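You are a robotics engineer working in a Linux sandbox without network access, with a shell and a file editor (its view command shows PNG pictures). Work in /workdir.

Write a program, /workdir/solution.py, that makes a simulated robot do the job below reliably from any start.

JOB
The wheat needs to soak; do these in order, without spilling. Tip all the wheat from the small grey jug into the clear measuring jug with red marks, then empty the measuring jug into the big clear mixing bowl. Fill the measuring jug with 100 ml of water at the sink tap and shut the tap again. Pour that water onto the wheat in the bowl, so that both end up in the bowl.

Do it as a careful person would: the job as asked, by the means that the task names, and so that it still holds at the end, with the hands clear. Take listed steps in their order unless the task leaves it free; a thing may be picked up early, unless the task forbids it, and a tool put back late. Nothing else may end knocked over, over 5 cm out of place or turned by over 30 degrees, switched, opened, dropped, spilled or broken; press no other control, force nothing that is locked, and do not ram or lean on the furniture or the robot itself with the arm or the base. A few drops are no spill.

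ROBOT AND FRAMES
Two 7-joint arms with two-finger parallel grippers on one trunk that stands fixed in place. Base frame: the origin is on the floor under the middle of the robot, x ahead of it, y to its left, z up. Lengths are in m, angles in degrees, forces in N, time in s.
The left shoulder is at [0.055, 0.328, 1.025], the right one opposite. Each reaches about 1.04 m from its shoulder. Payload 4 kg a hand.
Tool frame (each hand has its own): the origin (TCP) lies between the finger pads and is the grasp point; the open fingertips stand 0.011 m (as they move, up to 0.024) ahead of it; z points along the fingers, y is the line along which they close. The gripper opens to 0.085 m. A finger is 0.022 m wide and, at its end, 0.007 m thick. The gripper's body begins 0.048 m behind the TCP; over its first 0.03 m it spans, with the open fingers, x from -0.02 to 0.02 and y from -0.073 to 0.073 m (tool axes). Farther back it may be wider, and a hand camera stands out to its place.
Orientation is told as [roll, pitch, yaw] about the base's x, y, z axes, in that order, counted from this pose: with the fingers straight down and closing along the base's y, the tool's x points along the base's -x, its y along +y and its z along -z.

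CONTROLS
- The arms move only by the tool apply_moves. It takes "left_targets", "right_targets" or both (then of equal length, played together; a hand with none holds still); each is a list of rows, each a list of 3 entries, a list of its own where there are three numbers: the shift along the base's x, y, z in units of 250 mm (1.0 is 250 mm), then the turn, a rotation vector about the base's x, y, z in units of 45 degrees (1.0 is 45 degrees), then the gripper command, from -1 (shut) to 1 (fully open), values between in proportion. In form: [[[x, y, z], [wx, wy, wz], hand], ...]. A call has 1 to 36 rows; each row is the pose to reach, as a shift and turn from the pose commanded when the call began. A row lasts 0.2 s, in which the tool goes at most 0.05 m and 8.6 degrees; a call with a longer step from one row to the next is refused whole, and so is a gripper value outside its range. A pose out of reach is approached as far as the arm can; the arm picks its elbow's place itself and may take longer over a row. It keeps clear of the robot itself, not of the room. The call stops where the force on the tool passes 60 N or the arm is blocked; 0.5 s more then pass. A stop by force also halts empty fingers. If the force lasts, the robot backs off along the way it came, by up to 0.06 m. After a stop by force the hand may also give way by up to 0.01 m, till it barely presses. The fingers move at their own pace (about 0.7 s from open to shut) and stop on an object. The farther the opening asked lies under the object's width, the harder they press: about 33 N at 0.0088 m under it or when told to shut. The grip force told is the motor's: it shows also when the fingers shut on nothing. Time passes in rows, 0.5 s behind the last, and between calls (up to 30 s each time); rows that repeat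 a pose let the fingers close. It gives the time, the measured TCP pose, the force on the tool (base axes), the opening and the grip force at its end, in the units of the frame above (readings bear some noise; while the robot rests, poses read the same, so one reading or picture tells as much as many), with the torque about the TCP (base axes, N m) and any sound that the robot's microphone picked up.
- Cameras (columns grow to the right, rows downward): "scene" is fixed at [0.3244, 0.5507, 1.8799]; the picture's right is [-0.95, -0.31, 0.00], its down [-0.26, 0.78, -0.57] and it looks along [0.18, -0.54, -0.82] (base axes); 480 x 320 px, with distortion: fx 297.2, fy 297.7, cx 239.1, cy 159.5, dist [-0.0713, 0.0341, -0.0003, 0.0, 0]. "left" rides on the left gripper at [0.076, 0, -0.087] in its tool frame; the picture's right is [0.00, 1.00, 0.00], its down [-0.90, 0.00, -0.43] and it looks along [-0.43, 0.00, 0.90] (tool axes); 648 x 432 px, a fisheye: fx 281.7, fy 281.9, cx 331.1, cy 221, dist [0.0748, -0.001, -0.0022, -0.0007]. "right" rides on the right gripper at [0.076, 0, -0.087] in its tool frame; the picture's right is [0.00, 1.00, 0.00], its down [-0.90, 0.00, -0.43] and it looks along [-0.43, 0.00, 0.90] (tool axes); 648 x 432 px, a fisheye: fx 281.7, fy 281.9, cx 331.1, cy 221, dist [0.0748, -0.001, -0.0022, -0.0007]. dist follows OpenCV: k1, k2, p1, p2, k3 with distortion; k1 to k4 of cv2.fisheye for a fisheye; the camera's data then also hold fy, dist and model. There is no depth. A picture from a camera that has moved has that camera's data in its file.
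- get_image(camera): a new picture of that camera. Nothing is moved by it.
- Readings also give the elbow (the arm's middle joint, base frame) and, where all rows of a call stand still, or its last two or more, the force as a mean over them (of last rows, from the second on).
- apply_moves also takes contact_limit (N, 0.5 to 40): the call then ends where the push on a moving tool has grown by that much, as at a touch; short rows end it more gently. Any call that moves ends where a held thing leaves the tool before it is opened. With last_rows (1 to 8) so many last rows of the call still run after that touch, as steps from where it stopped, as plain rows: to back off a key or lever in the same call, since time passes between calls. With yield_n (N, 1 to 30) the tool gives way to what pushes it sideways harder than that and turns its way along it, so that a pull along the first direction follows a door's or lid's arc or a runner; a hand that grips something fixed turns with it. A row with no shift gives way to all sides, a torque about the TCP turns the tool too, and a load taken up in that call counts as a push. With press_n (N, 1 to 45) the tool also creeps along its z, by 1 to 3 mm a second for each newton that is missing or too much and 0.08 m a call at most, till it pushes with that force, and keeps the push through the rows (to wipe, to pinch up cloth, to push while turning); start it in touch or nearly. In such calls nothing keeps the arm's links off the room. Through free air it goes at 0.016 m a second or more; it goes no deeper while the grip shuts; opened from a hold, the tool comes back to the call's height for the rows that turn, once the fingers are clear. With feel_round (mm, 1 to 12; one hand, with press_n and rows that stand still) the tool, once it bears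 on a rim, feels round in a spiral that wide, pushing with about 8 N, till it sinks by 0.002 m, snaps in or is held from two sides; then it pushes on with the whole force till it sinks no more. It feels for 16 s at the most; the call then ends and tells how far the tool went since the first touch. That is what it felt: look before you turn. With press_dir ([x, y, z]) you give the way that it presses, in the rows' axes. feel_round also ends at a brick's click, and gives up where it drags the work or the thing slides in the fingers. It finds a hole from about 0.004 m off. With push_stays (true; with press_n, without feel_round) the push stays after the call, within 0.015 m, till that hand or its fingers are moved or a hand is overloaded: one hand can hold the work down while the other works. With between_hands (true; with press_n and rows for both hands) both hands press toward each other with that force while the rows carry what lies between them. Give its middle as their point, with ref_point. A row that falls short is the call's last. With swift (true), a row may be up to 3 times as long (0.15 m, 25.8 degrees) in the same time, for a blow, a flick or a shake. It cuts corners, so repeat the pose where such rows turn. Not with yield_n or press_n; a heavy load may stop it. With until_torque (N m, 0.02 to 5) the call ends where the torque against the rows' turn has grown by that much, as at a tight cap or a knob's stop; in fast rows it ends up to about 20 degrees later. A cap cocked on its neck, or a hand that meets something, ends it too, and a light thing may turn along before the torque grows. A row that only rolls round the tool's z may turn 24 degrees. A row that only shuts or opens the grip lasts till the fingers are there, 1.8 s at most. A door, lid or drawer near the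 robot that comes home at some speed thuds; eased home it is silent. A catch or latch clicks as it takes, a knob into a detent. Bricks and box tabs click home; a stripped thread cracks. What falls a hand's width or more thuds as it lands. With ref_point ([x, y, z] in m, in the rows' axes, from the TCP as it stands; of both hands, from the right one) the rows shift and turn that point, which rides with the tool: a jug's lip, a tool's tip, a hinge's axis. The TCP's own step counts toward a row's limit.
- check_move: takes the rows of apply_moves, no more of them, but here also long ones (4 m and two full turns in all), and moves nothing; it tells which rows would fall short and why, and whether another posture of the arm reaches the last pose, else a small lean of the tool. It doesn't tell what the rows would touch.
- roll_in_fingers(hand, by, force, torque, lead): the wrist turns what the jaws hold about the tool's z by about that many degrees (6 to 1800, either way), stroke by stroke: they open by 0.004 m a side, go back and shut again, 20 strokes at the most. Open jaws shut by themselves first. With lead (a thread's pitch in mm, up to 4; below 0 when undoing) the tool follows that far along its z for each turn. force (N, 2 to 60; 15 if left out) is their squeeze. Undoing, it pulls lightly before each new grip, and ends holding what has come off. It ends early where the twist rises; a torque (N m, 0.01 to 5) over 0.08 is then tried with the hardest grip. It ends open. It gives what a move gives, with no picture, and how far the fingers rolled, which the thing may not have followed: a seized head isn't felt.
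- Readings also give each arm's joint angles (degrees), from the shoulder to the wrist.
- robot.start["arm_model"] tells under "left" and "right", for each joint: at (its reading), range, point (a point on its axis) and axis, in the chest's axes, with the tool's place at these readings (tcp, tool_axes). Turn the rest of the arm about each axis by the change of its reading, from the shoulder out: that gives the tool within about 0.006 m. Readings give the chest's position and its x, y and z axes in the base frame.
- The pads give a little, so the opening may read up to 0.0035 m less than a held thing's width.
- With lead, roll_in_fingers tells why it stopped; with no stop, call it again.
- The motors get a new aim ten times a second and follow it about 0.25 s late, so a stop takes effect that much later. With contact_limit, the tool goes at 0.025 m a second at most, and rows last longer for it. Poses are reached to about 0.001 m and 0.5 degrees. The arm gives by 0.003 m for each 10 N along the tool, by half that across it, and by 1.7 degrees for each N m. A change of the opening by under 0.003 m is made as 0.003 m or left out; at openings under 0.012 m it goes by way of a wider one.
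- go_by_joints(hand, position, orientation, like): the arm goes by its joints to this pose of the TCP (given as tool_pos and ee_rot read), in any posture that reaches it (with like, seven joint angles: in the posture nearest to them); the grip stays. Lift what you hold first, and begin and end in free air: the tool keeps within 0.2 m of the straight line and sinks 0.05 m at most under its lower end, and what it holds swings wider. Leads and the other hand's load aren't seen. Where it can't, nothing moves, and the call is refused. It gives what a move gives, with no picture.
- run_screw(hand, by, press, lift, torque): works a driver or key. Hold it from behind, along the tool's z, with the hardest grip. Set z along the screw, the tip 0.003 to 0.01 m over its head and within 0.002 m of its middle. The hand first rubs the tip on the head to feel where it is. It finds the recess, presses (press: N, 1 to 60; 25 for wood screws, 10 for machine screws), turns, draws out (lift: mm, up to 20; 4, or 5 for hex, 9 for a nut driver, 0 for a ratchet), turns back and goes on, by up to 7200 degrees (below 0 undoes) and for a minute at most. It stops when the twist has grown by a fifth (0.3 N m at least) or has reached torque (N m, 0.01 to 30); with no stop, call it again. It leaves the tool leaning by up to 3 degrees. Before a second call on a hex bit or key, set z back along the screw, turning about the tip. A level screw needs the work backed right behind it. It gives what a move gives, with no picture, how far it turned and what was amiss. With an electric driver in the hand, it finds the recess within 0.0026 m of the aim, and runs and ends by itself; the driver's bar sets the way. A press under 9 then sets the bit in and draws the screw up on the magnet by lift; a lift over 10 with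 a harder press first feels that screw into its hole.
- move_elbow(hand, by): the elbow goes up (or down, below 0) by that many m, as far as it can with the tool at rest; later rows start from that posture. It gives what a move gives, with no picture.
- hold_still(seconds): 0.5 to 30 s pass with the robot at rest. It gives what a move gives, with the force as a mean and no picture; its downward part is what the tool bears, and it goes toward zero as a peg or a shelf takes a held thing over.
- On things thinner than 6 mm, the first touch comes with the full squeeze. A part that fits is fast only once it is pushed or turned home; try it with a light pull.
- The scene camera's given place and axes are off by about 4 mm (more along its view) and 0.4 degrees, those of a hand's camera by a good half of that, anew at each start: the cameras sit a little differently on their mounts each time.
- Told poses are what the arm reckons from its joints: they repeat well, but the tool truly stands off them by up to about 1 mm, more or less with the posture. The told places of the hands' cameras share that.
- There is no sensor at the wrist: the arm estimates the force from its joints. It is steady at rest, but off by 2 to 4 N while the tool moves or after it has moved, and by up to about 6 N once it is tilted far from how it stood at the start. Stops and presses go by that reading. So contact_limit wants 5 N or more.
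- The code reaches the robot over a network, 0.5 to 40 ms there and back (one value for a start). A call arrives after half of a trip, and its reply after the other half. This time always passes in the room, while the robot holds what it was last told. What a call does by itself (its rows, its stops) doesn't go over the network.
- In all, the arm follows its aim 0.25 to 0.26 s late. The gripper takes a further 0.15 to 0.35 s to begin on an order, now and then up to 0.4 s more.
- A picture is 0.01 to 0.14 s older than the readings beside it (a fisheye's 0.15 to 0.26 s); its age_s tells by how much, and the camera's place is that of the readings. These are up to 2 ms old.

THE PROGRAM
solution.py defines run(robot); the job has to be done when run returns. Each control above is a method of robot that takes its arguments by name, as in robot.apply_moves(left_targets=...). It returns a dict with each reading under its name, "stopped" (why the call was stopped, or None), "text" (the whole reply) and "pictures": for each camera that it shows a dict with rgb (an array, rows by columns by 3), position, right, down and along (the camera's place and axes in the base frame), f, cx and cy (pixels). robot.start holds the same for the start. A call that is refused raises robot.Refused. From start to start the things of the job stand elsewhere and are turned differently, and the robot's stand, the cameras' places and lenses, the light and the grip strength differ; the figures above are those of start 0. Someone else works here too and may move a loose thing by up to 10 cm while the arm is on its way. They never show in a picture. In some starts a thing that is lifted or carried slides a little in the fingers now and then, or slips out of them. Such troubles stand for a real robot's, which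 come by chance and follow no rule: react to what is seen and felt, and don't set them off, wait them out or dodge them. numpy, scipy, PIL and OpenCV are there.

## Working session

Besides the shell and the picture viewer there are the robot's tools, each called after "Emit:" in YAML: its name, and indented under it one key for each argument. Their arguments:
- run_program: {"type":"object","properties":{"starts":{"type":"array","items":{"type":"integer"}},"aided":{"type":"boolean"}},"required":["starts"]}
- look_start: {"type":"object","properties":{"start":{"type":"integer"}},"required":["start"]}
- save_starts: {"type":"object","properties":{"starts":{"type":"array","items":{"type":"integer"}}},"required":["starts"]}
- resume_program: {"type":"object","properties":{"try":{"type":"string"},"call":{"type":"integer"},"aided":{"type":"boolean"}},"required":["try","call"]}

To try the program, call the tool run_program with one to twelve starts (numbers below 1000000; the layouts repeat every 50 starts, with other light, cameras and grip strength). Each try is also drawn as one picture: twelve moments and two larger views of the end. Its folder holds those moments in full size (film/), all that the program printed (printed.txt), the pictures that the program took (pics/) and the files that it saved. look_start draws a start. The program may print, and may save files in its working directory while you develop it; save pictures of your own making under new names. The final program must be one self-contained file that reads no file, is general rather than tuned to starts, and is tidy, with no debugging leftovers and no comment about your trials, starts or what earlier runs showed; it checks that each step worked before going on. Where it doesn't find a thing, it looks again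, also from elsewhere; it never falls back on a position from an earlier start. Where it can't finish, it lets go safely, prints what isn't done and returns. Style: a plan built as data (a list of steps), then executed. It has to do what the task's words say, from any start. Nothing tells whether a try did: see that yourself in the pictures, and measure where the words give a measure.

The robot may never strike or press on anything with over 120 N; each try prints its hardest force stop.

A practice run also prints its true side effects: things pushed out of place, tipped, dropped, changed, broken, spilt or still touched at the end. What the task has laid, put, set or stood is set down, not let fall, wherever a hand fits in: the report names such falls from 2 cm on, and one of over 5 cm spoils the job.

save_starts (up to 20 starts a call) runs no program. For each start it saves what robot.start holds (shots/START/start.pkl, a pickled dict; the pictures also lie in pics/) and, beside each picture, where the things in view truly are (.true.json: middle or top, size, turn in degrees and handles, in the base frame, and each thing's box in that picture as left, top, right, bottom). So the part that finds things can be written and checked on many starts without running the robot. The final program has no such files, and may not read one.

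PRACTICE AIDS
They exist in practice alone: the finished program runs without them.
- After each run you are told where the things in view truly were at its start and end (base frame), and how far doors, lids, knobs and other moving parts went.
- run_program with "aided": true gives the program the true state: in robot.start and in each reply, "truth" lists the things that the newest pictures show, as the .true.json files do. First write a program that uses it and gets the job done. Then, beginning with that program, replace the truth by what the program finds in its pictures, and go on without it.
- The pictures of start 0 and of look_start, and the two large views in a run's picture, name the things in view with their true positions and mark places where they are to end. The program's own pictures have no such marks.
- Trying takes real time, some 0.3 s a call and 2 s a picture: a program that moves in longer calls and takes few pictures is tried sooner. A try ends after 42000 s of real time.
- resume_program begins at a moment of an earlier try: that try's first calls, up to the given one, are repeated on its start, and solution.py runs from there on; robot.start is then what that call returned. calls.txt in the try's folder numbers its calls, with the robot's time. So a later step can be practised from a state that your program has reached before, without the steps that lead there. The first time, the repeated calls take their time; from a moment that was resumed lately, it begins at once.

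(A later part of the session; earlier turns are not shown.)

```bash
cd /workdir/dev; cat p4_things.py p5_vision.py
```

```text
# ---------------------------------------------------------------- the jugs
# A jug's frame lies under its middle, with x toward the handle.

HOOK_OPENING, HOOK_WIDTHS = 0.028, (0.006, 0.021)  # of the fingers before and in a grip on a handle
HOOK_HEIGHTS = (0.0, 0.0, 0.002, -0.002)           # by which they are raised there, attempt by attempt


@dataclass(frozen=True, eq=False)
class Jug:
    name: str
    wall: tuple       # radius and height, from the foot to the rim
    lip: float        # how far the spout reaches from the axis
    spout: float      # half the angle that the spout takes of the rim
    handle: tuple     # its middle line: x and z
    section: tuple    # half the handle's thickness and width
    opaque: bool
    hand: str         # the hand that pours with it
    bar: tuple        # where that hand takes the handle: x and z
    dip: float        # of its fingers there
    from_above: tuple # grips for standing it elsewhere
    opening: float    # of the fingers before such a grip
    widths: tuple     # least and most that the fingers read in such a grip
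    headings: tuple   # of that hand while it pours
    station: tuple    # where it stands ready, in the kitchen's frame: x, y and yaw

    @property
    def radius(self):
        return max(r for r, _ in self.wall)

    @property
    def height(self):
        return self.wall[-1][1]

    @property
    def hook(self):
        """The grip for pouring: one finger inside the handle, the other outside."""
        return backed(pose((self.bar[0], 0, self.bar[1]), pointing(90 if self.hand == 'right' else -90, self.dip)), 0.004)

    def balls(self, T):
        """Balls that cover the jug at a pose."""
        r, h = self.radius, self.height
        own = [(*(0.55 * r * bearing(a) + z * Z), 0.52 * r) for a in range(0, 360, 60) for z in np.linspace(0.52 * r, h - 0.4 * r, 4)]
        own += [(x, 0, z, 0.012) for x, z in self.handle] + [(0.01 - self.lip, 0, h - 0.005, 0.011)]
        return np.column_stack([place(T, np.array(own)[:, :3]), np.array(own)[:, 3]])


GREY = Jug(
    name='grey jug', lip=0.043, spout=36, opaque=True, section=(0.006, 0.0065),
    wall=((0.029, 0.0), (0.0345, 0.010), (0.036, 0.025), (0.0335, 0.042), (0.0323, 0.06), (0.034, 0.0775)),
    handle=((0.041, 0.064), (0.064, 0.0625), (0.0725, 0.0568), (0.077, 0.045), (0.0736, 0.0306), (0.0663, 0.0235), (0.044, 0.02)),
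    hand='right', bar=(0.075, 0.0425), dip=10, headings=(85, 80, 90), station=(-0.005, -0.335, -45),
    from_above=tuple(pose((0, 0, 0.045), pointing(heading, 90)) for heading in (0, 180)),
    opening=0.085, widths=(0.058, 0.078))
MEASURING = Jug(
    name='measuring jug', lip=0.0715, spout=33, opaque=False, section=(0.005, 0.0115),
    wall=((0.0488, 0.0), (0.059, 0.1463)),
    handle=((0.062, 0.134), (0.0855, 0.133), (0.0952, 0.1222), (0.0972, 0.105), (0.0947, 0.069), (0.0939, 0.03)),
    hand='left', bar=(0.0965, 0.095), dip=18, headings=(-10, -5, -15), station=(0.018, -0.158, 40),
    from_above=tuple(pose(rotation=spin(Z, side)) @ pose((0.057, 0, 0.13), spin(Y, 4) @ pointing(90, dip, roll))
                     for side in (70, -70, 120, -120) for dip, roll in ((90, 0), (90, 180), (72, 0), (108, 180))),
    opening=0.04, widths=(0.0015, 0.012))
BOWL_RADIUS, BOWL_RIM, BOWL_FLOOR = 0.115, 1.061, 0.94
BOWL_PLACE = (0.29, -0.11)  # the scale, in the kitchen's frame


def pouring(jug, mouth, radius, heading, tilts):
    """Poses of a jug that tips over its spout into a round mouth, with its wall and foot clear of that rim.

    The jug swings a little as it tips, so that the hand keeps its heading.
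    """
    side, inset, poses = (1 if jug.hand == 'right' else -1), 0.2 * radius, []
    for tilt in tilts:
        a = np.radians(tilt)
        toward = heading + side * (90 + jug.dip * np.sin(a))
        over_rim = min(jug.height * np.cos(a), (radius - inset) / max(np.tan(a), 1e-3)) if tilt < 90 else 0.0
        height = 0.1 * radius + 0.004 + over_rim + 0.015 * np.clip((120 - tilt) / 40, 0, 1)
        R = spin(np.cross(Z, bearing(toward)), tilt) @ spin(Z, toward + 180)
        poses.append(pose(mouth + height * Z - inset * bearing(toward) - R @ (-jug.lip, 0, jug.height), R))
    return poses


# ---------------------------------------------------------------- seeing
# A thing is found where the edges of its model, drawn into the pictures, run along edges there.

BLURS = (0.0, 1.5, 3.5)  # pixels; from a close fit to a wide search
FINGER_EDGES = 0.001 * np.array([  # the ends of straight edges of one open finger, in the tool's frame
    ((9.9, 50.3, 8.0), (9.9, 50.5, -24.0)), ((9.9, 44.7, 8.0), (9.9, 44.7, -24.0)),
    ((9.9, 45.1, 10.8), (9.9, 49.7, 10.4)), ((9.9, 45.1, -25.4), (9.9, 49.7, -25.4)),
    ((-12.1, 43.8, 9.4), (-12.1, 43.4, -20.0)), ((2.9, 45.1, 16.7), (-10.1, 43.9, 13.8)),
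    ((17.9, 41.0, -35.9), (17.9, 18.6, -61.8)), ((17.9, 49.8, -41.8), (17.9, 38.6, -56.5)),
    ((12.4, 73.4, -41.8), (12.4, 69.8, -67.7)), ((12.4, 61.2, -42.8), (12.4, 58.1, -67.7)),
    ((13.9, 7.6, -50.6), (13.9, 14.1, -50.4))])


class View:
    """A picture with its camera, and how strongly edges run in each direction in it."""

    def __init__(self, picture, tool=None, opening=None, mount=(0, 0, 0)):
        self.rgb, self.eye = picture['rgb'], picture['position'] + (0 if tool is None else tool[:3, :3] @ mount)
        self.axes = np.array([picture['right'], picture['down'], picture['along']])
        self.focus, self.middle = np.array([picture['f'], picture['fy']]), np.array([picture['cx'], picture['cy']])
        self.bend, self.fisheye = picture['dist'], picture['model'] == 'fisheye'
        self.free = self.unhidden(tool, opening)
        image = cv2.GaussianBlur(np.log(self.rgb.astype(np.float32) + 15), (0, 0), 0.9)
        gx, gy = cv2.Scharr(image, -1, 1, 0), cv2.Scharr(image, -1, 0, 1)
        tensor = np.stack([(gy * gy - gx * gx).sum(2), (-2 * gx * gy).sum(2), (gx * gx + gy * gy).sum(2)], 2)
        tensor = cv2.GaussianBlur(tensor, (0, 0), 0.7)
        grain = np.percentile(tensor[..., 2][self.free > 0], 25)
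        field = np.dstack([tensor[..., :2] / (tensor[..., 2:] + 6 * grain), np.ones_like(self.free)]) * self.free[..., None]
        self.fields = [cv2.GaussianBlur(field, (0, 0), blur) if blur else field for blur in BLURS]

    def project(self, points):
        q = (points - self.eye) @ self.axes.T
        r, k = np.hypot(q[..., 0], q[..., 1]) + 1e-9, self.bend
        t = np.arctan2(r, q[..., 2]) if self.fisheye else r / np.maximum(q[..., 2], 1e-3)
        t = np.minimum(t, 1.7)
        return q[..., :2] * (t * (1 + t * t * (k[0] + t * t * (k[1] + t * t * k[2] * self.fisheye))) / r)[..., None] * self.focus + self.middle

    def unhidden(self, tool, opening):
        """Pixels that show the room, not the hand or the lens's dark border."""
        free = np.zeros(self.rgb.shape[:2], np.float32)
        cv2.circle(free, np.round(self.middle).astype(int).tolist(), 345, 1, -1)
        if tool is None:
            return free
        pad, ahead = opening / 2, 0.013 * (1 - (opening / OPEN) ** 2)
        outlines = [  # half the width in x, and corners in y and z
            (0.013, [(pad + y, ahead + z) for y in (-0.001, 0.011) for z in (-0.03, 0.013)]),
            (0.019, [(pad, ahead - 0.033), (pad + 0.01, ahead - 0.029), (pad + 0.033, ahead - 0.038), (0.066, -0.08), (0.0, -0.08), (0.0, -0.05)])]
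        for half, corners in outlines:
            for side in (-1, 1):
                solid = np.array([(x, side * y, z) for x in (-half, half) for y, z in corners])
                pixels = self.project(place(tool, np.linspace(solid[:, None], solid[None], 5).reshape(-1, 3)))
                cv2.fillConvexPoly(free, cv2.convexHull(pixels.astype(np.int32)), 0)
        return free

    def sample(self, image, pixels):
        flat = pixels.astype(np.float32).reshape(-1, pixels.shape[-2], 2)
        return cv2.remap(image, flat, None, cv2.INTER_LINEAR).reshape(*pixels.shape[:-1], -1)

    def support(self, points, tangents, blur):
        """For each point, how well an edge runs along its tangent (-1 to 1), and whether it is in sight."""
        pixels = self.project(points)
        u, v = np.moveaxis(self.project(points + 0.001 * tangents) - pixels, -1, 0)
        field = self.sample(self.fields[blur], pixels)
        return (field[..., 0] * (u * u - v * v) + field[..., 1] * 2 * u * v) / (u * u + v * v + 1e-9), field[..., 2]


def grid(*spans):
    return np.stack(np.meshgrid(*spans, indexing='ij'), -1).reshape(-1, len(spans))


def around(reach, step):
    return np.arange(-round(reach / step), round(reach / step) + 1) * step


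def peaks(guesses, scores, apart, count):
    """The best guesses that lie apart from each other."""
    found, scores = [], scores.copy()
    for _ in range(count):
        found.append(guesses[scores.argmax()])
        scores[(np.abs(guesses - found[-1]) < apart).all(1)] = -np.inf
    return found


def climb(score, guess, steps):
    """Refine a guess on ever finer grids; gives it with its score."""
    for blur, shrink in ((1, 1.0), (1, 0.5), (0, 0.4), (0, 0.2)):
        guesses = guess + grid(*[around(2 * step, step) for step in steps]) * shrink
        scores = score(guesses, blur)
        guess = guesses[scores.argmax()]
    return guess, scores.max()


def find_mount(picture, tool):
    """How far a hand's camera sits off its told place, from where it shows the open fingers."""
    view, edges = View(picture), np.concatenate([FINGER_EDGES, FINGER_EDGES * (1, -1, 1)])
    points = np.linspace(edges[:, 0], edges[:, 1], 7).reshape(-1, 3)
    tangents = np.tile(unit(edges[:, 1] - edges[:, 0]), (7, 1)) @ tool[:3, :3].T

    def score(guesses, blur):
        return view.support(place(tool, points - guesses[:, None]), tangents, blur)[0].mean(1)

    guesses = grid(*[around(0.008, 0.001)] * 3)
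    mount, quality = climb(score, guesses[score(guesses, 2).argmax()], [0.0006] * 3)
    return mount if quality > 0.45 else np.zeros(3)


def find_outline(views, points, tangents, near, reach):
    """Where a flat outline lies, within a reach of a place; gives that and its mean support."""
    def score(guesses, blur):
        moved = points + np.pad(guesses, ((0, 0), (0, 1)))[:, None]
        return sum(view.support(moved, tangents, blur)[0].mean(1) for view in views)

    guesses = near + grid(around(reach, 0.008), around(reach, 0.008))
    best = max((climb(score, guess, (0.003, 0.003)) for guess in peaks(guesses, score(guesses, 2), 0.02, 4)), key=lambda fit: fit[1])[0]
    support, sight = np.sum([view.support((points + np.append(best, 0))[None], tangents, 0) for view in views], (0, 2, 3))
    return best, support / max(sight, 0.3 * len(points))


def find_corner(views, near, reach):
    """The corner of the sink's top, from the edges of the counter and the basins."""
    lines = [np.linspace((*a, COUNTER), (*b, COUNTER), int(np.linalg.norm(np.subtract(a, b)) / 0.025)) for a, b in KITCHEN_EDGES]
    tangents = np.vstack([unit(np.gradient(line, axis=0)) for line in lines])
    corner, quality = find_outline(views, np.vstack(lines), tangents, near, reach)
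    return corner if quality > 0.35 else None


def find_bowl(views, near):
    angles = np.arange(0, 360, 5.0)
    middle, quality = find_outline(views, (BOWL_RADIUS - 0.002) * bearing(angles) + BOWL_RIM * Z, bearing(angles + 90), near, 0.12)
    return middle if quality > 0.35 else None


def outline(jug, eyes, whole=True):
    """The edges of a jug as seen from some places in its frame: points, tangents and weights.

    Without whole, only those that stay the same however it is turned.
    """
    radii, heights = np.array(jug.wall).T
    parts = []

    def add(points, tangents, weight, shown=1.0):
        points = np.broadcast_to(points, (len(eyes), *points.shape[-2:]))
        parts.append((points, np.broadcast_to(tangents, points.shape), np.broadcast_to(shown * weight / points.shape[1], points.shape[:2])))

    angles = np.arange(0, 360, 5.0 if whole else 12.0)
    spout = (jug.lip - radii[-1]) * np.clip(1 - np.abs(angles - 180) / jug.spout, 0, 1) ** 1.5 * whole
    rim = (radii[-1] - 0.0005 + spout)[:, None] * bearing(angles) + jug.height * Z
    add(rim, unit(np.roll(rim, -1, 0) - np.roll(rim, 1, 0)), 3.0)

    angles = np.arange(0, 360, 15.0)
    facing = (unit(eyes[:, :2]) @ bearing(angles)[:, :2].T > 0) * (eyes[:, 2:] < 1.5 * np.hypot(eyes[:, :1], eyes[:, 1:2]))
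    add(radii[0] * bearing(angles) + 0.002 * Z, bearing(angles + 90), 1.0, facing if jug.opaque else 1.0)

    z = np.linspace(0.003, jug.height - 0.003, 12)
    r = np.interp(z, heights, radii)
    slope = np.gradient(r, z)
    cosine = (r + slope * (eyes[:, 2:] - z)) / np.hypot(eyes[:, :1], eyes[:, 1:2])
    for side in (-1, 1):
        angles = np.degrees(np.arctan2(eyes[:, 1:2], eyes[:, :1]) + side * np.arccos(np.clip(cosine, -1, 1)))
        points = r[:, None] * bearing(angles) + z[:, None] * Z
        add(points, unit(np.cross(bearing(angles) - slope[:, None] * Z, points - eyes[:, None])), 0.75, np.abs(cosine) < 1)

    if whole:
        knots = np.array([(x, 0, z) for x, z in jug.handle])
        line = np.vstack([np.linspace(a, b, 3, endpoint=False) for a, b in zip(knots, knots[1:])])
        along = unit(np.gradient(line, axis=0))
        across = unit(np.cross(along, line - eyes[:, None]) + 1e-9)
        reach = np.hypot(jug.section[0] * np.hypot(across[..., 0], across[..., 2]), jug.section[1] * across[..., 1])
        for side in (-1, 1):
            points = line + side * reach[..., None] * across
            add(points, along, 1.5, ~behind(jug, points, eyes) if jug.opaque else 1.0)
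    return [np.concatenate(part, 1) for part in zip(*parts)]


def behind(jug, points, eyes):
    """Whether a jug's body lies between points and the eye."""
    way = points[..., None, :] + unit(eyes[:, None] - points)[..., None, :] * np.arange(0.01, 0.13, 0.01)[:, None]
    return ((np.hypot(way[..., 0], way[..., 1]) < jug.radius - 0.002) & (way[..., 2] < jug.height)).any(-1)


def agreement(jug, view, poses, blur, whole=True):
    """For some poses of a jug: the support of its edges in a view, and how much of them is in sight."""
    if len(poses) > 800:
        return np.hstack([agreement(jug, view, part, blur, whole) for part in np.array_split(poses, len(poses) // 400)])
    axes, origins = poses[:, :3, :3].transpose(0, 2, 1), poses[:, :3, 3]
    points, tangents, weights = outline(jug, (axes @ (view.eye - origins)[..., None])[..., 0], whole)
    support, sight = view.support(points @ axes + origins[:, None], tangents @ axes, blur)
    return (support * weights).sum(1), (sight * weights).sum(1)


def likeness(jug, view, at):
    """How well a view bears out a jug at a pose, from 0 to 1."""
    support, sight = agreement(jug, view, at[None], 0)
    return support[0] / max(sight[0], 4.0)


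def poses_from(shifts, turns):
    poses = np.tile(np.eye(4), (len(shifts), 1, 1))
    poses[:, :3, :3], poses[:, :3, 3] = Rotation.from_rotvec(np.radians(turns)).as_matrix(), shifts
    return poses


def fit_standing(jug, views, xs, ys, yaws=np.arange(-180, 180, 3.0)):
    """The best pose of a jug that stands on a patch of the counter. An edge in sight that isn't there counts against it."""
    def score(guesses, blur, whole=True):
        poses = poses_from(guesses * (1, 1, 0) + COUNTER * Z, guesses * Z)
        support, sight = np.sum([agreement(jug, view, poses, blur, whole) for view in views], 0)
        return support - 0.25 * whole * sight

    spots, fits = grid(xs, ys, [0.0]), []
    for spot in peaks(spots, score(spots, 2, False), (0.015, 0.015, 1), 6):
        spots = spot + grid(around(0.006, 0.002), around(0.006, 0.002), [0.0])
        turns = spots[score(spots, 1, False).argmax()] + grid([0.0], [0.0], yaws)
        fits += [climb(score, guess, (0.002, 0.002, 2.0)) for guess in peaks(turns, score(turns, 1), (1, 1, 20), 2)]
    return standing(*max(fits, key=lambda fit: fit[1])[0])


def find_jug(jug, views, corner):
    """A jug's pose on the counter; the fewer the views, the clearer they have to show it."""
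    found = fit_standing(jug, views, corner[0] + np.arange(-0.10, 0.24, 0.006), corner[1] + np.arange(-0.56, 0.14, 0.006))
    clear = sorted(likeness(jug, view, found) for view in views)[::-1]
    return found if clear[0] > 0.62 or (len(clear) > 1 and clear[1] > 0.42) else None


def confirm_jug(jug, view, near):
    """A jug's pose, if a view shows it close to where it was expected."""
    found = fit_standing(jug, [view], *(near[:2, 3:] + around(0.024, 0.004)), yaw_of(near) + around(15, 3))
    return found if likeness(jug, view, found) > 0.4 and gap(found, near)[0] < 0.025 else None


def find_hold(jug, view, tool):
    """The tool's pose in the frame of a jug that it holds by the handle, where that may have slid and turned."""
    grasp = pose((jug.bar[0], 0, jug.bar[1]))

    def poses(guesses):
        return tool @ np.linalg.inv(jug.hook) @ grasp @ poses_from(guesses[:, :3], guesses[:, 3:]) @ np.linalg.inv(grasp)

    def score(guesses, blur):
        return agreement(jug, view, poses(guesses), blur)[0] - 0.1 * ((guesses / (0.004, 0.02, 0.02, 20, 20, 6)) ** 2).sum(1)

    guesses, fits = grid([0.0], around(0.016, 0.004), around(0.02, 0.004), around(24, 4), around(24, 4), [0.0]), []
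    steps = np.array([0.002, 0.002, 0.002, 2, 2, 2]) * grid(*[(-1, 0, 1)] * 6)
    for guess in peaks(guesses, score(guesses, 2), (1, 0.009, 0.009, 9, 9, 1), 4):
        for blur, shrink in ((2, 1), (1, 1), (1, 0.7), (1, 0.5), (1, 0.5), (0, 0.3)):
            scores = score(guess + shrink * steps, blur)
            guess = guess + shrink * steps[scores.argmax()]
        fits.append((scores.max(), poses(guess[None])[0]))
    found = max(fits, key=lambda fit: fit[0])[1]
    return np.linalg.inv(found) @ tool if likeness(jug, view, found) > 0.44 else None


def brownness(view, middle, radius):
    """For the spots of a level disc, how much more red than blue they show: about 0.3 for wheat."""
    spots = grid(around(radius, 0.002), around(radius, 0.002), [0.0])
    pixels = view.project(middle + spots[np.linalg.norm(spots, axis=1) <= radius])
    red, _, blue = view.sample(cv2.GaussianBlur(view.rgb.astype(np.float32), (0, 0), 1.0), pixels).T
    return (red - blue) / (red + blue + 4)
```

```bash
cd /workdir/dev; sed -n 1,270p p6_job.py
```

```text
# ---------------------------------------------------------------- the job

WATER_ML = 100.0
TAP_PLAY, TAP_FLOW = 0.002, 1560.0  # the lever's end rises so far before water comes; ml a second for each m beyond
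HOVER = 0.19  # height over the counter at which the fingers clear both jugs
LOOKOUTS = {  # kitchen frame: where the hands look down on the counter from
    'left': [(-0.06, 0.24, 1.27)],
    'right': [(-0.06, -0.28, 1.27), (-0.02, -0.12, 1.25), (-0.02, -0.40, 1.25), (-0.10, -0.20, 1.22)]}


def approach(hook):
    """The poses by which the fingers come to a jug's handle."""
    return [shifted(backed(hook, 0.08), 0.06 * Z), backed(hook, 0.055), hook]


class Gauge:
    """The flow into the jug in a hand, from the growth of its weight while both arms rest."""

    def __init__(self, arm):
        self.arm, self.times, self.forces = arm, [], []

    def read(self, count=1):
        for _ in range(count):
            self.arm.take_reply(self.arm.robot.hold_still(seconds=0.5), self.arm.aim)
            self.times.append(self.arm.readings['t'])
            self.forces.append(self.arm.read('mean force'))

    @property
    def flow(self):
        """Millilitres a second. The force reading jumps now and then, so each stretch is fitted at its own level."""
        times, forces = np.array(self.times) - self.times[0], np.array(self.forces)
        grams = (forces[0, 2] - forces[:, 2]) / 0.00981
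        rates = np.diff(grams) / np.diff(times)
        jumps = (np.linalg.norm(np.diff(forces[:, :2], axis=0), axis=1) > 0.1) | (np.abs(rates - np.median(rates)) > 5)
        if jumps.all():
            return np.median(rates)
        stretch = np.append(0, np.cumsum(jumps))
        return np.linalg.lstsq(np.column_stack([times, stretch[:, None] == np.unique(stretch)]), grams, rcond=None)[0][0]


class Cook:
    """What is known of the kitchen, and the things that can be done in it."""

    def __init__(self, robot):
        self.robot, self.readings = robot, dict(robot.start)
        self.arms = {side: Arm(robot, side, self.readings) for side in ('right', 'left')}
        self.right, self.left = self.arms.values()
        self.corner = self.bowl = None
        self.floor = None    # how brown the bowl's floor looked last
        self.stands = {}     # poses of the jugs that stand on the counter
        self.unsure = set()  # those of them that have to be searched for
        self.sure = set()    # and those that a second search has found at the same place
        self.water = 0.0     # millilitres in the measuring jug

    def kitchen(self, point):
        return np.add(point, [*self.corner, 0])

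    def station(self, jug):
        return standing(*(self.corner + jug.station[:2]), jug.station[2])

    def obstacles(self, arm, without=None):
        other = self.left if arm is self.right else self.right
        centres, radii = other.chain.balls(other.joints[None], other.load)
        balls = [np.column_stack([centres[0], radii])]
        balls += [jug.balls(at) for jug, at in self.stands.items() if jug is not without]
        bowl = self.corner + BOWL_PLACE if self.bowl is None else self.bowl
        return Obstacles(self.corner, [(*bowl, BOWL_RADIUS, COUNTER, BOWL_RIM)], np.vstack(balls))

    def go(self, arm, poses):
        """Bring a hand to the one of some poses that suits its arm best."""
        arm.begin([[T, T] for T in poses], self.obstacles(arm))

    def withdraw(self, arm, lookout=0):
        """Bring a free hand to a place high over the counter's front."""
        spot = self.kitchen(LOOKOUTS[arm.side][lookout])
        if np.linalg.norm(arm.aim[:3, 3] - spot) > 0.015:
            self.go(arm, [pose(spot, pointing(heading, 50)) for heading in (0, -10, 10)])

    # ------------------------------------------------------------ looking

    def search(self, name, find):
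        """What the free hands' cameras show of a thing, from as many lookouts as it takes."""
        views = []
        if not self.left.jug:
            self.withdraw(self.left)
            views.append(self.left.look())
        for lookout in range(len(LOOKOUTS['right'])):
            try:
                self.withdraw(self.right, lookout)
            except NoWay:
                continue
            views.append(self.right.look())
            found = find(views)
            if found is not None:
                return found
        raise Trouble(f'the {name} is not to be seen in its place on the counter')

    def find_sink(self):
        views, corner = [], None
        for height in (1.21, 1.27, 1.33):
            views += [arm.look() for arm in self.arms.values()]
            corner = find_corner(views, (0.5, -0.04), 0.25)
            for arm in self.arms.values():
                arm.follow(shifted(arm.aim, (height - arm.aim[2, 3]) * Z))
            if corner is not None:
                self.corner = corner
                self.withdraw(self.right)
                self.corner = self.search('sink', lambda views: find_corner(views, corner, 0.04))
                return
        raise Trouble('the sink is not to be seen')

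    def see_bowl(self):
        near = self.corner + BOWL_PLACE if self.bowl is None else self.bowl
        self.bowl = self.search('bowl', lambda views: find_bowl(views, near))

    def bowl_floor(self):
        return brownness(self.right.look(), np.append(self.bowl, BOWL_FLOOR), 0.055)

    def locate(self, jug):
        self.unsure.add(jug)
        self.sure.discard(jug)
        found = self.search(jug.name, lambda views: find_jug(jug, views, self.corner))
        if jug in self.stands and gap(found, self.stands[jug])[0] < 0.008:
            self.sure.add(jug)
        self.stands[jug] = found
        self.unsure.discard(jug)

    def confirm(self, arm, jug):
        """Whether a hand's camera shows a jug standing about where it should."""
        found = confirm_jug(jug, arm.look(), self.stands[jug])
        if found is not None:
            self.stands[jug] = found
        return found is not None

    def find_things(self):
        self.see_bowl()
        self.floor = self.bowl_floor()
        for jug in (MEASURING, GREY):
            self.locate(jug)

    # ------------------------------------------------------------ taking and putting down

    def close_in(self, arm, jug, stages):
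        """Go by poses in a jug's frame to the last of them, looking on the way; tells whether that went well."""
        for stage in stages[:-1]:
            arm.follow(self.stands[jug] @ stage, step=0.02)
            if not self.confirm(arm, jug) and jug not in self.sure:
                return False
        arm.follow(self.stands[jug] @ stages[-2])
        return arm.feel(self.stands[jug] @ stages[-1])

    def grip(self, arm, jug, stages, widths):
        """Close in on a jug and grip it. Where that fails, back out and search for it anew."""
        opening = arm.opening
        try:
            if self.close_in(arm, jug, stages):
                arm.set_opening(0.0)
                if widths[0] < arm.width < widths[1]:
                    arm.jug, arm.hold, arm.gripped = jug, stages[-1], arm.width
                    del self.stands[jug]
                    self.sure.discard(jug)
                    return True
        finally:
            if not arm.jug:
                arm.set_opening(opening)
                arm.retrace([self.stands[jug] @ stage for stage in stages])
        self.locate(jug)
        return False

    def let_go(self, arm, opening):
        at = arm.carried
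        self.stands[arm.jug], arm.jug = standing(*at[:2, 3], yaw_of(at)), None
        arm.set_opening(opening)

    def lower(self, arm):
        """Lower the held jug till the counter bears it."""
        down = shifted(arm.aim, (COUNTER - arm.carried[2, 3]) * Z)
        if arm.aim[2, 3] > down[2, 3] + 0.03:
            arm.follow(shifted(down, 0.025 * Z), step=0.02)
        arm.feel(shifted(down, -0.015 * Z), step=0.0025)

    def lift(self, arm, foot):
        """Raise the held jug till its foot is at a height."""
        if foot > arm.carried[2, 3] + 0.002:
            arm.follow(shifted(arm.aim, (foot - arm.carried[2, 3]) * Z), step=0.02)

    def room(self, arm, jug, poses):
        """For some poses of a jug: how clear of all else it stands there, and of the counter's edges."""
        balls = np.array([jug.balls(shifted(T, 0.015 * Z)) for T in poses])
        free = (self.obstacles(arm, jug).distance(balls[..., :3]) - balls[..., 3]).min(1)
        x, y = (np.array(poses)[:, :2, 3] - self.corner).T
        return np.min([free, x + 0.06, y + 0.45, 0.02 - y], axis=0)

    def slides(self, jug, goal):
        """Clear ways over the counter from where a jug stands to a pose: the short way round, and maybe the long one."""
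        start, share = self.stands[jug], np.linspace(0, 1, 13)
        early, late = np.minimum(2 * share, 1), np.maximum(2 * share - 1, 0)
        least = min(0.01, self.room(self.right, jug, [start])[0] - 0.001)
        by, ways = wrap(yaw_of(goal) - yaw_of(start)), []
        for turn in [by] + [by - 360 * np.sign(by)] * int(abs(by) > 110):
            for bulge, (moved, turned_by) in product((0, 0.05, -0.05, 0.1, -0.1), ((share, share), (early, late), (late, early))):
                spots = start[:2, 3] + np.outer(moved, goal[:2, 3] - start[:2, 3]) + np.outer(np.sin(np.pi * moved), (bulge, 0))
                way = [standing(*spot, yaw_of(start) + turn * t) for spot, t in zip(spots, turned_by)]
                if self.room(self.right, jug, way).min() > least:
                    ways.append(way)
                    break
        return ways

    def shift(self, jug, goal):
        """Take a jug from above with the right hand and stand it at another pose."""
        arm, start, ways = self.right, self.stands[jug], self.slides(jug, goal)
        plans = [([backed(hold, (hold[2, 3] - z) / hold[2, 2]) for z in (HOVER, jug.height + 0.03)] + [hold],
                  [shifted(T @ hold, 0.015 * Z) for T in way]) for hold in jug.from_above for way in ways]
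        paths = [[start @ stage for stage in stages] + way + [goal @ stages[0]] for stages, way in plans]
        arm.set_opening(jug.opening)
        stages, way = plans[arm.begin(paths, self.obstacles(arm), self.obstacles(arm, jug))]
        if not self.grip(arm, jug, stages, jug.widths):
            return
        try:
            arm.follow(shifted(arm.aim, 0.015 * Z), step=0.01)
            arm.follow(*way[1:], step=0.02)
        finally:
            if arm.jug:
                self.lower(arm)
                self.let_go(arm, jug.opening)
                arm.follow(*[self.stands[jug] @ stage for stage in stages[1::-1]], step=0.02)
        if not self.confirm(arm, jug):
            self.locate(jug)

    def moves(self, astray):
        """Where to stand which jug next: at its station, else turned half the way, else the other one aside."""
        for jug in astray:
            yield jug, self.station(jug)
        for jug in astray:
            at, goal = self.stands[jug], self.station(jug)
            if gap(at, goal)[1] > 40:
                half = between(at, goal, 0.5)
                yield from ((jug, pose(T[:3, 3], half[:3, :3])) for T in (goal, half, at))
        for (jug, at), (_, other) in permutations(self.stands.items(), 2):
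            away = unit(at[:3, 3] - other[:3, 3])
            yield from ((jug, shifted(at, 0.09 * spin(Z, turn) @ away)) for turn in (0, 45, -45, 90, -90))

    def arrange(self):
        """Stand the free jugs at their stations, where their handles can be taken."""
        for _ in range(10):
            offs = {jug: gap(at, self.station(jug)) for jug, at in self.stands.items()}
            astray = [jug for jug, (distance, turn) in offs.items() if distance > 0.02 or turn > 14]
            if not astray:
                return
            if not self.left.jug:
                self.withdraw(self.left)
            first_way(lambda move: self.shift(*move), self.moves(astray), f'there is no way to turn the {astray[0].name}')
        raise Trouble('the jugs do not stay where they are put')

    def take(self, jug):
        """Take a jug by its handle, with the hand that pours with it."""
        arm = self.arms[jug.hand]
        for height in HOOK_HEIGHTS:
            if arm.jug:
                return
            self.arrange()
            if arm is self.left:
                self.withdraw(self.right)
            stages = approach(shifted(jug.hook, height * Z))
            path = [self.stands[jug] @ stage for stage in stages + [shifted(jug.hook, 0.19 * Z)]]
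            arm.set_opening(HOOK_OPENING)
            arm.begin([path + [T @ jug.hook for T in self.pours(jug, 140)[0]]], self.obstacles(arm), self.obstacles(arm, jug))
            if self.grip(arm, jug, stages, HOOK_WIDTHS):
```

```bash
cd /workdir/dev; sed -n 270,530p p6_job.py
```

```text
            if self.grip(arm, jug, stages, HOOK_WIDTHS):
                arm.see_hold()
                distance, turn = gap(arm.hold, stages[-1])
                if distance > 0.014 or turn > 12:
                    self.unhook(arm)
        if not arm.jug:
            raise Trouble(f'the {arm.side} hand does not get hold of the {jug.name}')

    def carry(self, arm, paths, point):
        """Bring the held jug to the head of one of some paths for it, above all a point of it; gives the hand's path."""
        def set_out(hold):
            ways = [[T @ hold for T in path] for path in paths]
            return ways[arm.begin(ways, self.obstacles(arm))]

        for _ in range(3):
            way = first_way(set_out, arm.holds(np.array(point)), f'there is no clear way to carry the {arm.jug.name}')
            if not arm.see_hold():
                break
        return way

    def unhook(self, arm):
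        """Take the fingers out of a standing jug's handle, clear of its arms, and see that it stays behind."""
        jug, middle = arm.jug, COUNTER + arm.jug.hook[2, 3]
        hooks = [shifted(arm.aim, (middle + height - arm.aim[2, 3]) * Z) for height in HOOK_HEIGHTS]
        self.let_go(arm, HOOK_OPENING)
        for above, before, hook in map(approach, hooks):
            arm.follow(hook, step=0.008)
            arm.follow(before, step=0.008)
            stands = self.confirm(arm, jug)
            if stands or find_hold(jug, arm.look(), arm.at) is None:
                break
        arm.follow(above, step=0.02)
        if not stands:
            self.locate(jug)

    def put_back(self, jug):
        """Stand a jug that is held by its handle at its station, or else near that."""
        arm = self.arms[jug.hand]
        if abs(arm.carried[2, 3] - COUNTER) > 0.02:
            self.lift(arm, COUNTER + 0.17)
            spots = [shifted(self.station(jug), aside * Y) for aside in (0, 0.05, -0.05, 0.1, -0.1)]
            hooks = [at @ jug.hook for at, room in zip(spots, self.room(arm, jug, spots)) if room > 0.01]
            first_way(lambda hook: arm.begin([[shifted(hook, 0.17 * Z)] + approach(hook)[::-1]], self.obstacles(arm)),
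                      hooks, f'there is no room for the {jug.name}')
            arm.see_hold()
            self.lower(arm)
        self.unhook(arm)

    def tidy(self):
        """Put down what the hands hold, take them away, and search for what has slipped from them."""
        if self.corner is None:
            return
        for arm in self.arms.values():
            if arm.jug:
                self.put_back(arm.jug)
            if arm.lost:
                (jug, at), arm.lost = arm.lost, None
                self.stands[jug] = standing(*at[:2, 3], yaw_of(at))
                self.unsure.add(jug)
                arm.set_opening(HOOK_OPENING)
                arm.follow(*approach(arm.aim)[1::-1], step=0.015)
        for arm in self.arms.values():
            self.withdraw(arm)
        for jug in list(self.unsure):
            self.locate(jug)

    # ------------------------------------------------------------ pouring

    def mouth(self, jug):
        """Middle and radius of the rim that a jug is emptied into."""
        if jug is MEASURING:
            return np.append(self.bowl, BOWL_RIM), BOWL_RADIUS
        return place(self.left.carried, MEASURING.height * Z), MEASURING.radius

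    def pours(self, jug, most):
        """A jug's paths for tipping by so many degrees."""
        return [pouring(jug, *self.mouth(jug), heading, np.linspace(0, most, 16)) for heading in jug.headings]

    def pour(self, jug, most):
        """Tip a jug, let it run empty and right it again."""
        arm = self.arms[jug.hand]
        self.lift(arm, self.mouth(jug)[0][2] + 0.03)
        for _ in range(3):
            aimed_at = self.mouth(jug)[0]
            path = self.carry(arm, self.pours(jug, most), (-jug.lip, 0, jug.height))
            if jug is MEASURING:
                self.see_bowl()
            if np.linalg.norm(self.mouth(jug)[0] - aimed_at) < 0.015:
                break
        steep = round(60 / most * len(path))
        try:
            arm.follow(*path[:steep])
            arm.follow(*path[steep:], angle=2.5, rows=5)
            arm.play([path[-1]] * 4)
        finally:
            if arm.jug:
                arm.retrace(path)

    def tip_wheat(self):
        self.pour(GREY, 150)
        self.put_back(GREY)

    def grey_is_empty(self):
        at = self.stands[GREY]
        self.go(self.right, [pose(place(at, HOVER * Z) - 0.04 * bearing(heading), pointing(heading, 65)) for heading in (0, 30, -30)])
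        floor = brownness(self.right.look(), place(at, 0.006 * Z), 0.02)
        self.withdraw(self.right)
        if np.mean(floor > 0.35) > 0.2:
            raise Trouble('wheat is left in the grey jug')

    def look_into_bowl(self):
        spot = np.append(self.bowl + (-0.19, -0.08), BOWL_RIM + 0.01)
        self.go(self.right, [pose(spot, pointing(heading, 45)) for heading in (20, 35)])
        floor = self.bowl_floor()
        self.withdraw(self.right)
        return floor

    def wheat_is_in_bowl(self):
        floor = self.look_into_bowl()
        if np.percentile(floor, 90) < np.percentile(self.floor, 90) + 0.1:
            raise Trouble('no wheat is to be seen in the bowl')
        self.floor = floor

    def water_is_in_bowl(self):
        if np.abs(self.look_into_bowl() - self.floor).mean() < 0.03:
            raise Trouble('no water is to be seen on the wheat')

    # ------------------------------------------------------------ the tap

    def draw_water(self):
        """Hold the measuring jug under the spout while the right hand works the tap."""
        spots = [OUTLET * (1, 1, 0) + offset for offset in ((-0.13, 0.033, 1.0), (-0.13, 0.033, 0.85), (-0.005, 0.005, 0.85))]
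        self.lift(self.left, COUNTER + 0.17)
        path = self.carry(self.left, [[pose(self.kitchen(spot), spin(Z, yaw)) for spot in spots] for yaw in (65, 72, 80)],
                          MEASURING.height * Z)
        try:
            self.left.follow(path[1], step=0.02)
            self.left.follow(path[2], step=0.015)
            self.work_tap(self.right)
        finally:
            self.left.retrace(path)

    def lever(self, pinch, degrees):
        return turned(pinch, self.kitchen(LEVER_PIVOT), Y, degrees)

    def turn_lever(self, arm, pinch, degrees, wait=0):
        """Turn the pinched lever briskly, after so many rows."""
        goal = self.lever(pinch, degrees)
        arm.play([arm.aim] * wait + resample([arm.aim, goal], 0.04, 8) + [goal])

    def work_tap(self, arm):
        """Pinch the tap's lever, let the water run, shut it, and see that it is shut."""
        pinches = [backed(pose(self.kitchen(LEVER_END), pointing(heading, 0, 90)), 0.002) for heading in (15, 22)]
        paths = [[backed(self.lever(T, -1), 0.10), self.lever(T, -1)] for T in pinches]
        arm.set_opening(0.03)
        index = arm.begin(paths, self.obstacles(arm))
        try:
            if not arm.feel(paths[index][1]):
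                raise Trouble("the fingers do not get round the tap's lever")
            arm.set_opening(0.0)
            if not 0.006 < arm.width < 0.013:
                raise Trouble("the fingers did not get hold of the tap's lever")
            shut = arm.at[2, 3]
            try:
                if self.water < WATER_ML - 3:
                    self.run_tap(arm, pinches[index], shut)
            finally:
                self.shut_tap(arm, pinches[index], shut)
            gauge = Gauge(self.left)
            gauge.read(5)
            if gauge.flow > 2.5:
                raise Trouble('the tap still runs')
        finally:
            arm.set_opening(0.03)
            arm.retrace(paths[index])
            self.withdraw(arm)

    def run_tap(self, arm, pinch, shut):
        """Raise the lever, and lower it when flow and time make up the measure; the jug has to grow heavier by that."""
        gauge, before, counted = Gauge(self.left), self.water, self.readings['t']
        self.turn_lever(arm, pinch, 8)
        while True:
            flow = TAP_FLOW * (arm.at[2, 3] - shut - TAP_PLAY)
            if flow < 3:
                raise Trouble("the tap's lever does not rise")
            self.water, counted = self.water + flow * (self.readings['t'] - counted), self.readings['t']
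            rows = max(0, round((WATER_ML - self.water) / flow / ROW_TIME))
            if rows < 6:
                break
            gauge.read()
        self.water += flow * rows * ROW_TIME
        self.turn_lever(arm, pinch, -2, rows)
        if len(gauge.times) > 3 and gauge.flow < 0.25 * flow:
            self.water = before
            raise Trouble('no water runs into the jug')

    def shut_tap(self, arm, pinch, height):
        """Press the lever down till it is as low as it was, and open the fingers."""
        for degrees in (-2.5, -4, -6):
            self.turn_lever(arm, pinch, degrees)
            if arm.at[2, 3] < height + 0.0004:
                break
        self.turn_lever(arm, pinch, -1)
        arm.set_opening(0.03)

    # ------------------------------------------------------------ steps

    def carry_out(self, step):
        """Do a step and check it, trying afresh after trouble; tells whether it is done."""
        for attempt in range(3):
            try:
                if attempt:
                    self.tidy()
                for jug in step.holding:
                    self.take(jug)
                step.action(self, *step.arguments)
                if step.check:
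                    step.check(self)
                return True
            except (Trouble, self.robot.Refused) as trouble:
                print(f'trouble ({step.what}): {trouble}')
        return False


@dataclass(frozen=True)
class Step:
    what: str
    action: Callable
    arguments: tuple = ()
    holding: tuple = ()     # the jugs that have to be in the hands for it
    check: Callable = None  # where the action does not check itself


CLEAR_UP = Step('put the jugs down and take the hands away', Cook.tidy)
PLAN = [
    Step('find the sink', Cook.find_sink),
    Step('find the bowl and the jugs', Cook.find_things),
    Step('stand the jugs ready', Cook.arrange),
    Step('tip the wheat into the measuring jug', Cook.tip_wheat, (), (MEASURING, GREY), Cook.grey_is_empty),
    Step('empty the measuring jug into the bowl', Cook.pour, (MEASURING, 140), (MEASURING,), Cook.wheat_is_in_bowl),
    Step('draw the water and shut the tap', Cook.draw_water, (), (MEASURING,)),
    Step('pour the water onto the wheat', Cook.pour, (MEASURING, 125), (MEASURING,), Cook.water_is_in_bowl),
    CLEAR_UP,
]


def run(robot):
    cook = Cook(robot)
    for index, step in enumerate(PLAN):
        if not cook.carry_out(step):
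            cleared = cook.carry_out(CLEAR_UP)
            print('not done:', '; '.join(rest.what for rest in PLAN[index:] if not (cleared and rest is CLEAR_UP)))
            return
        print('done:', step.what)
```

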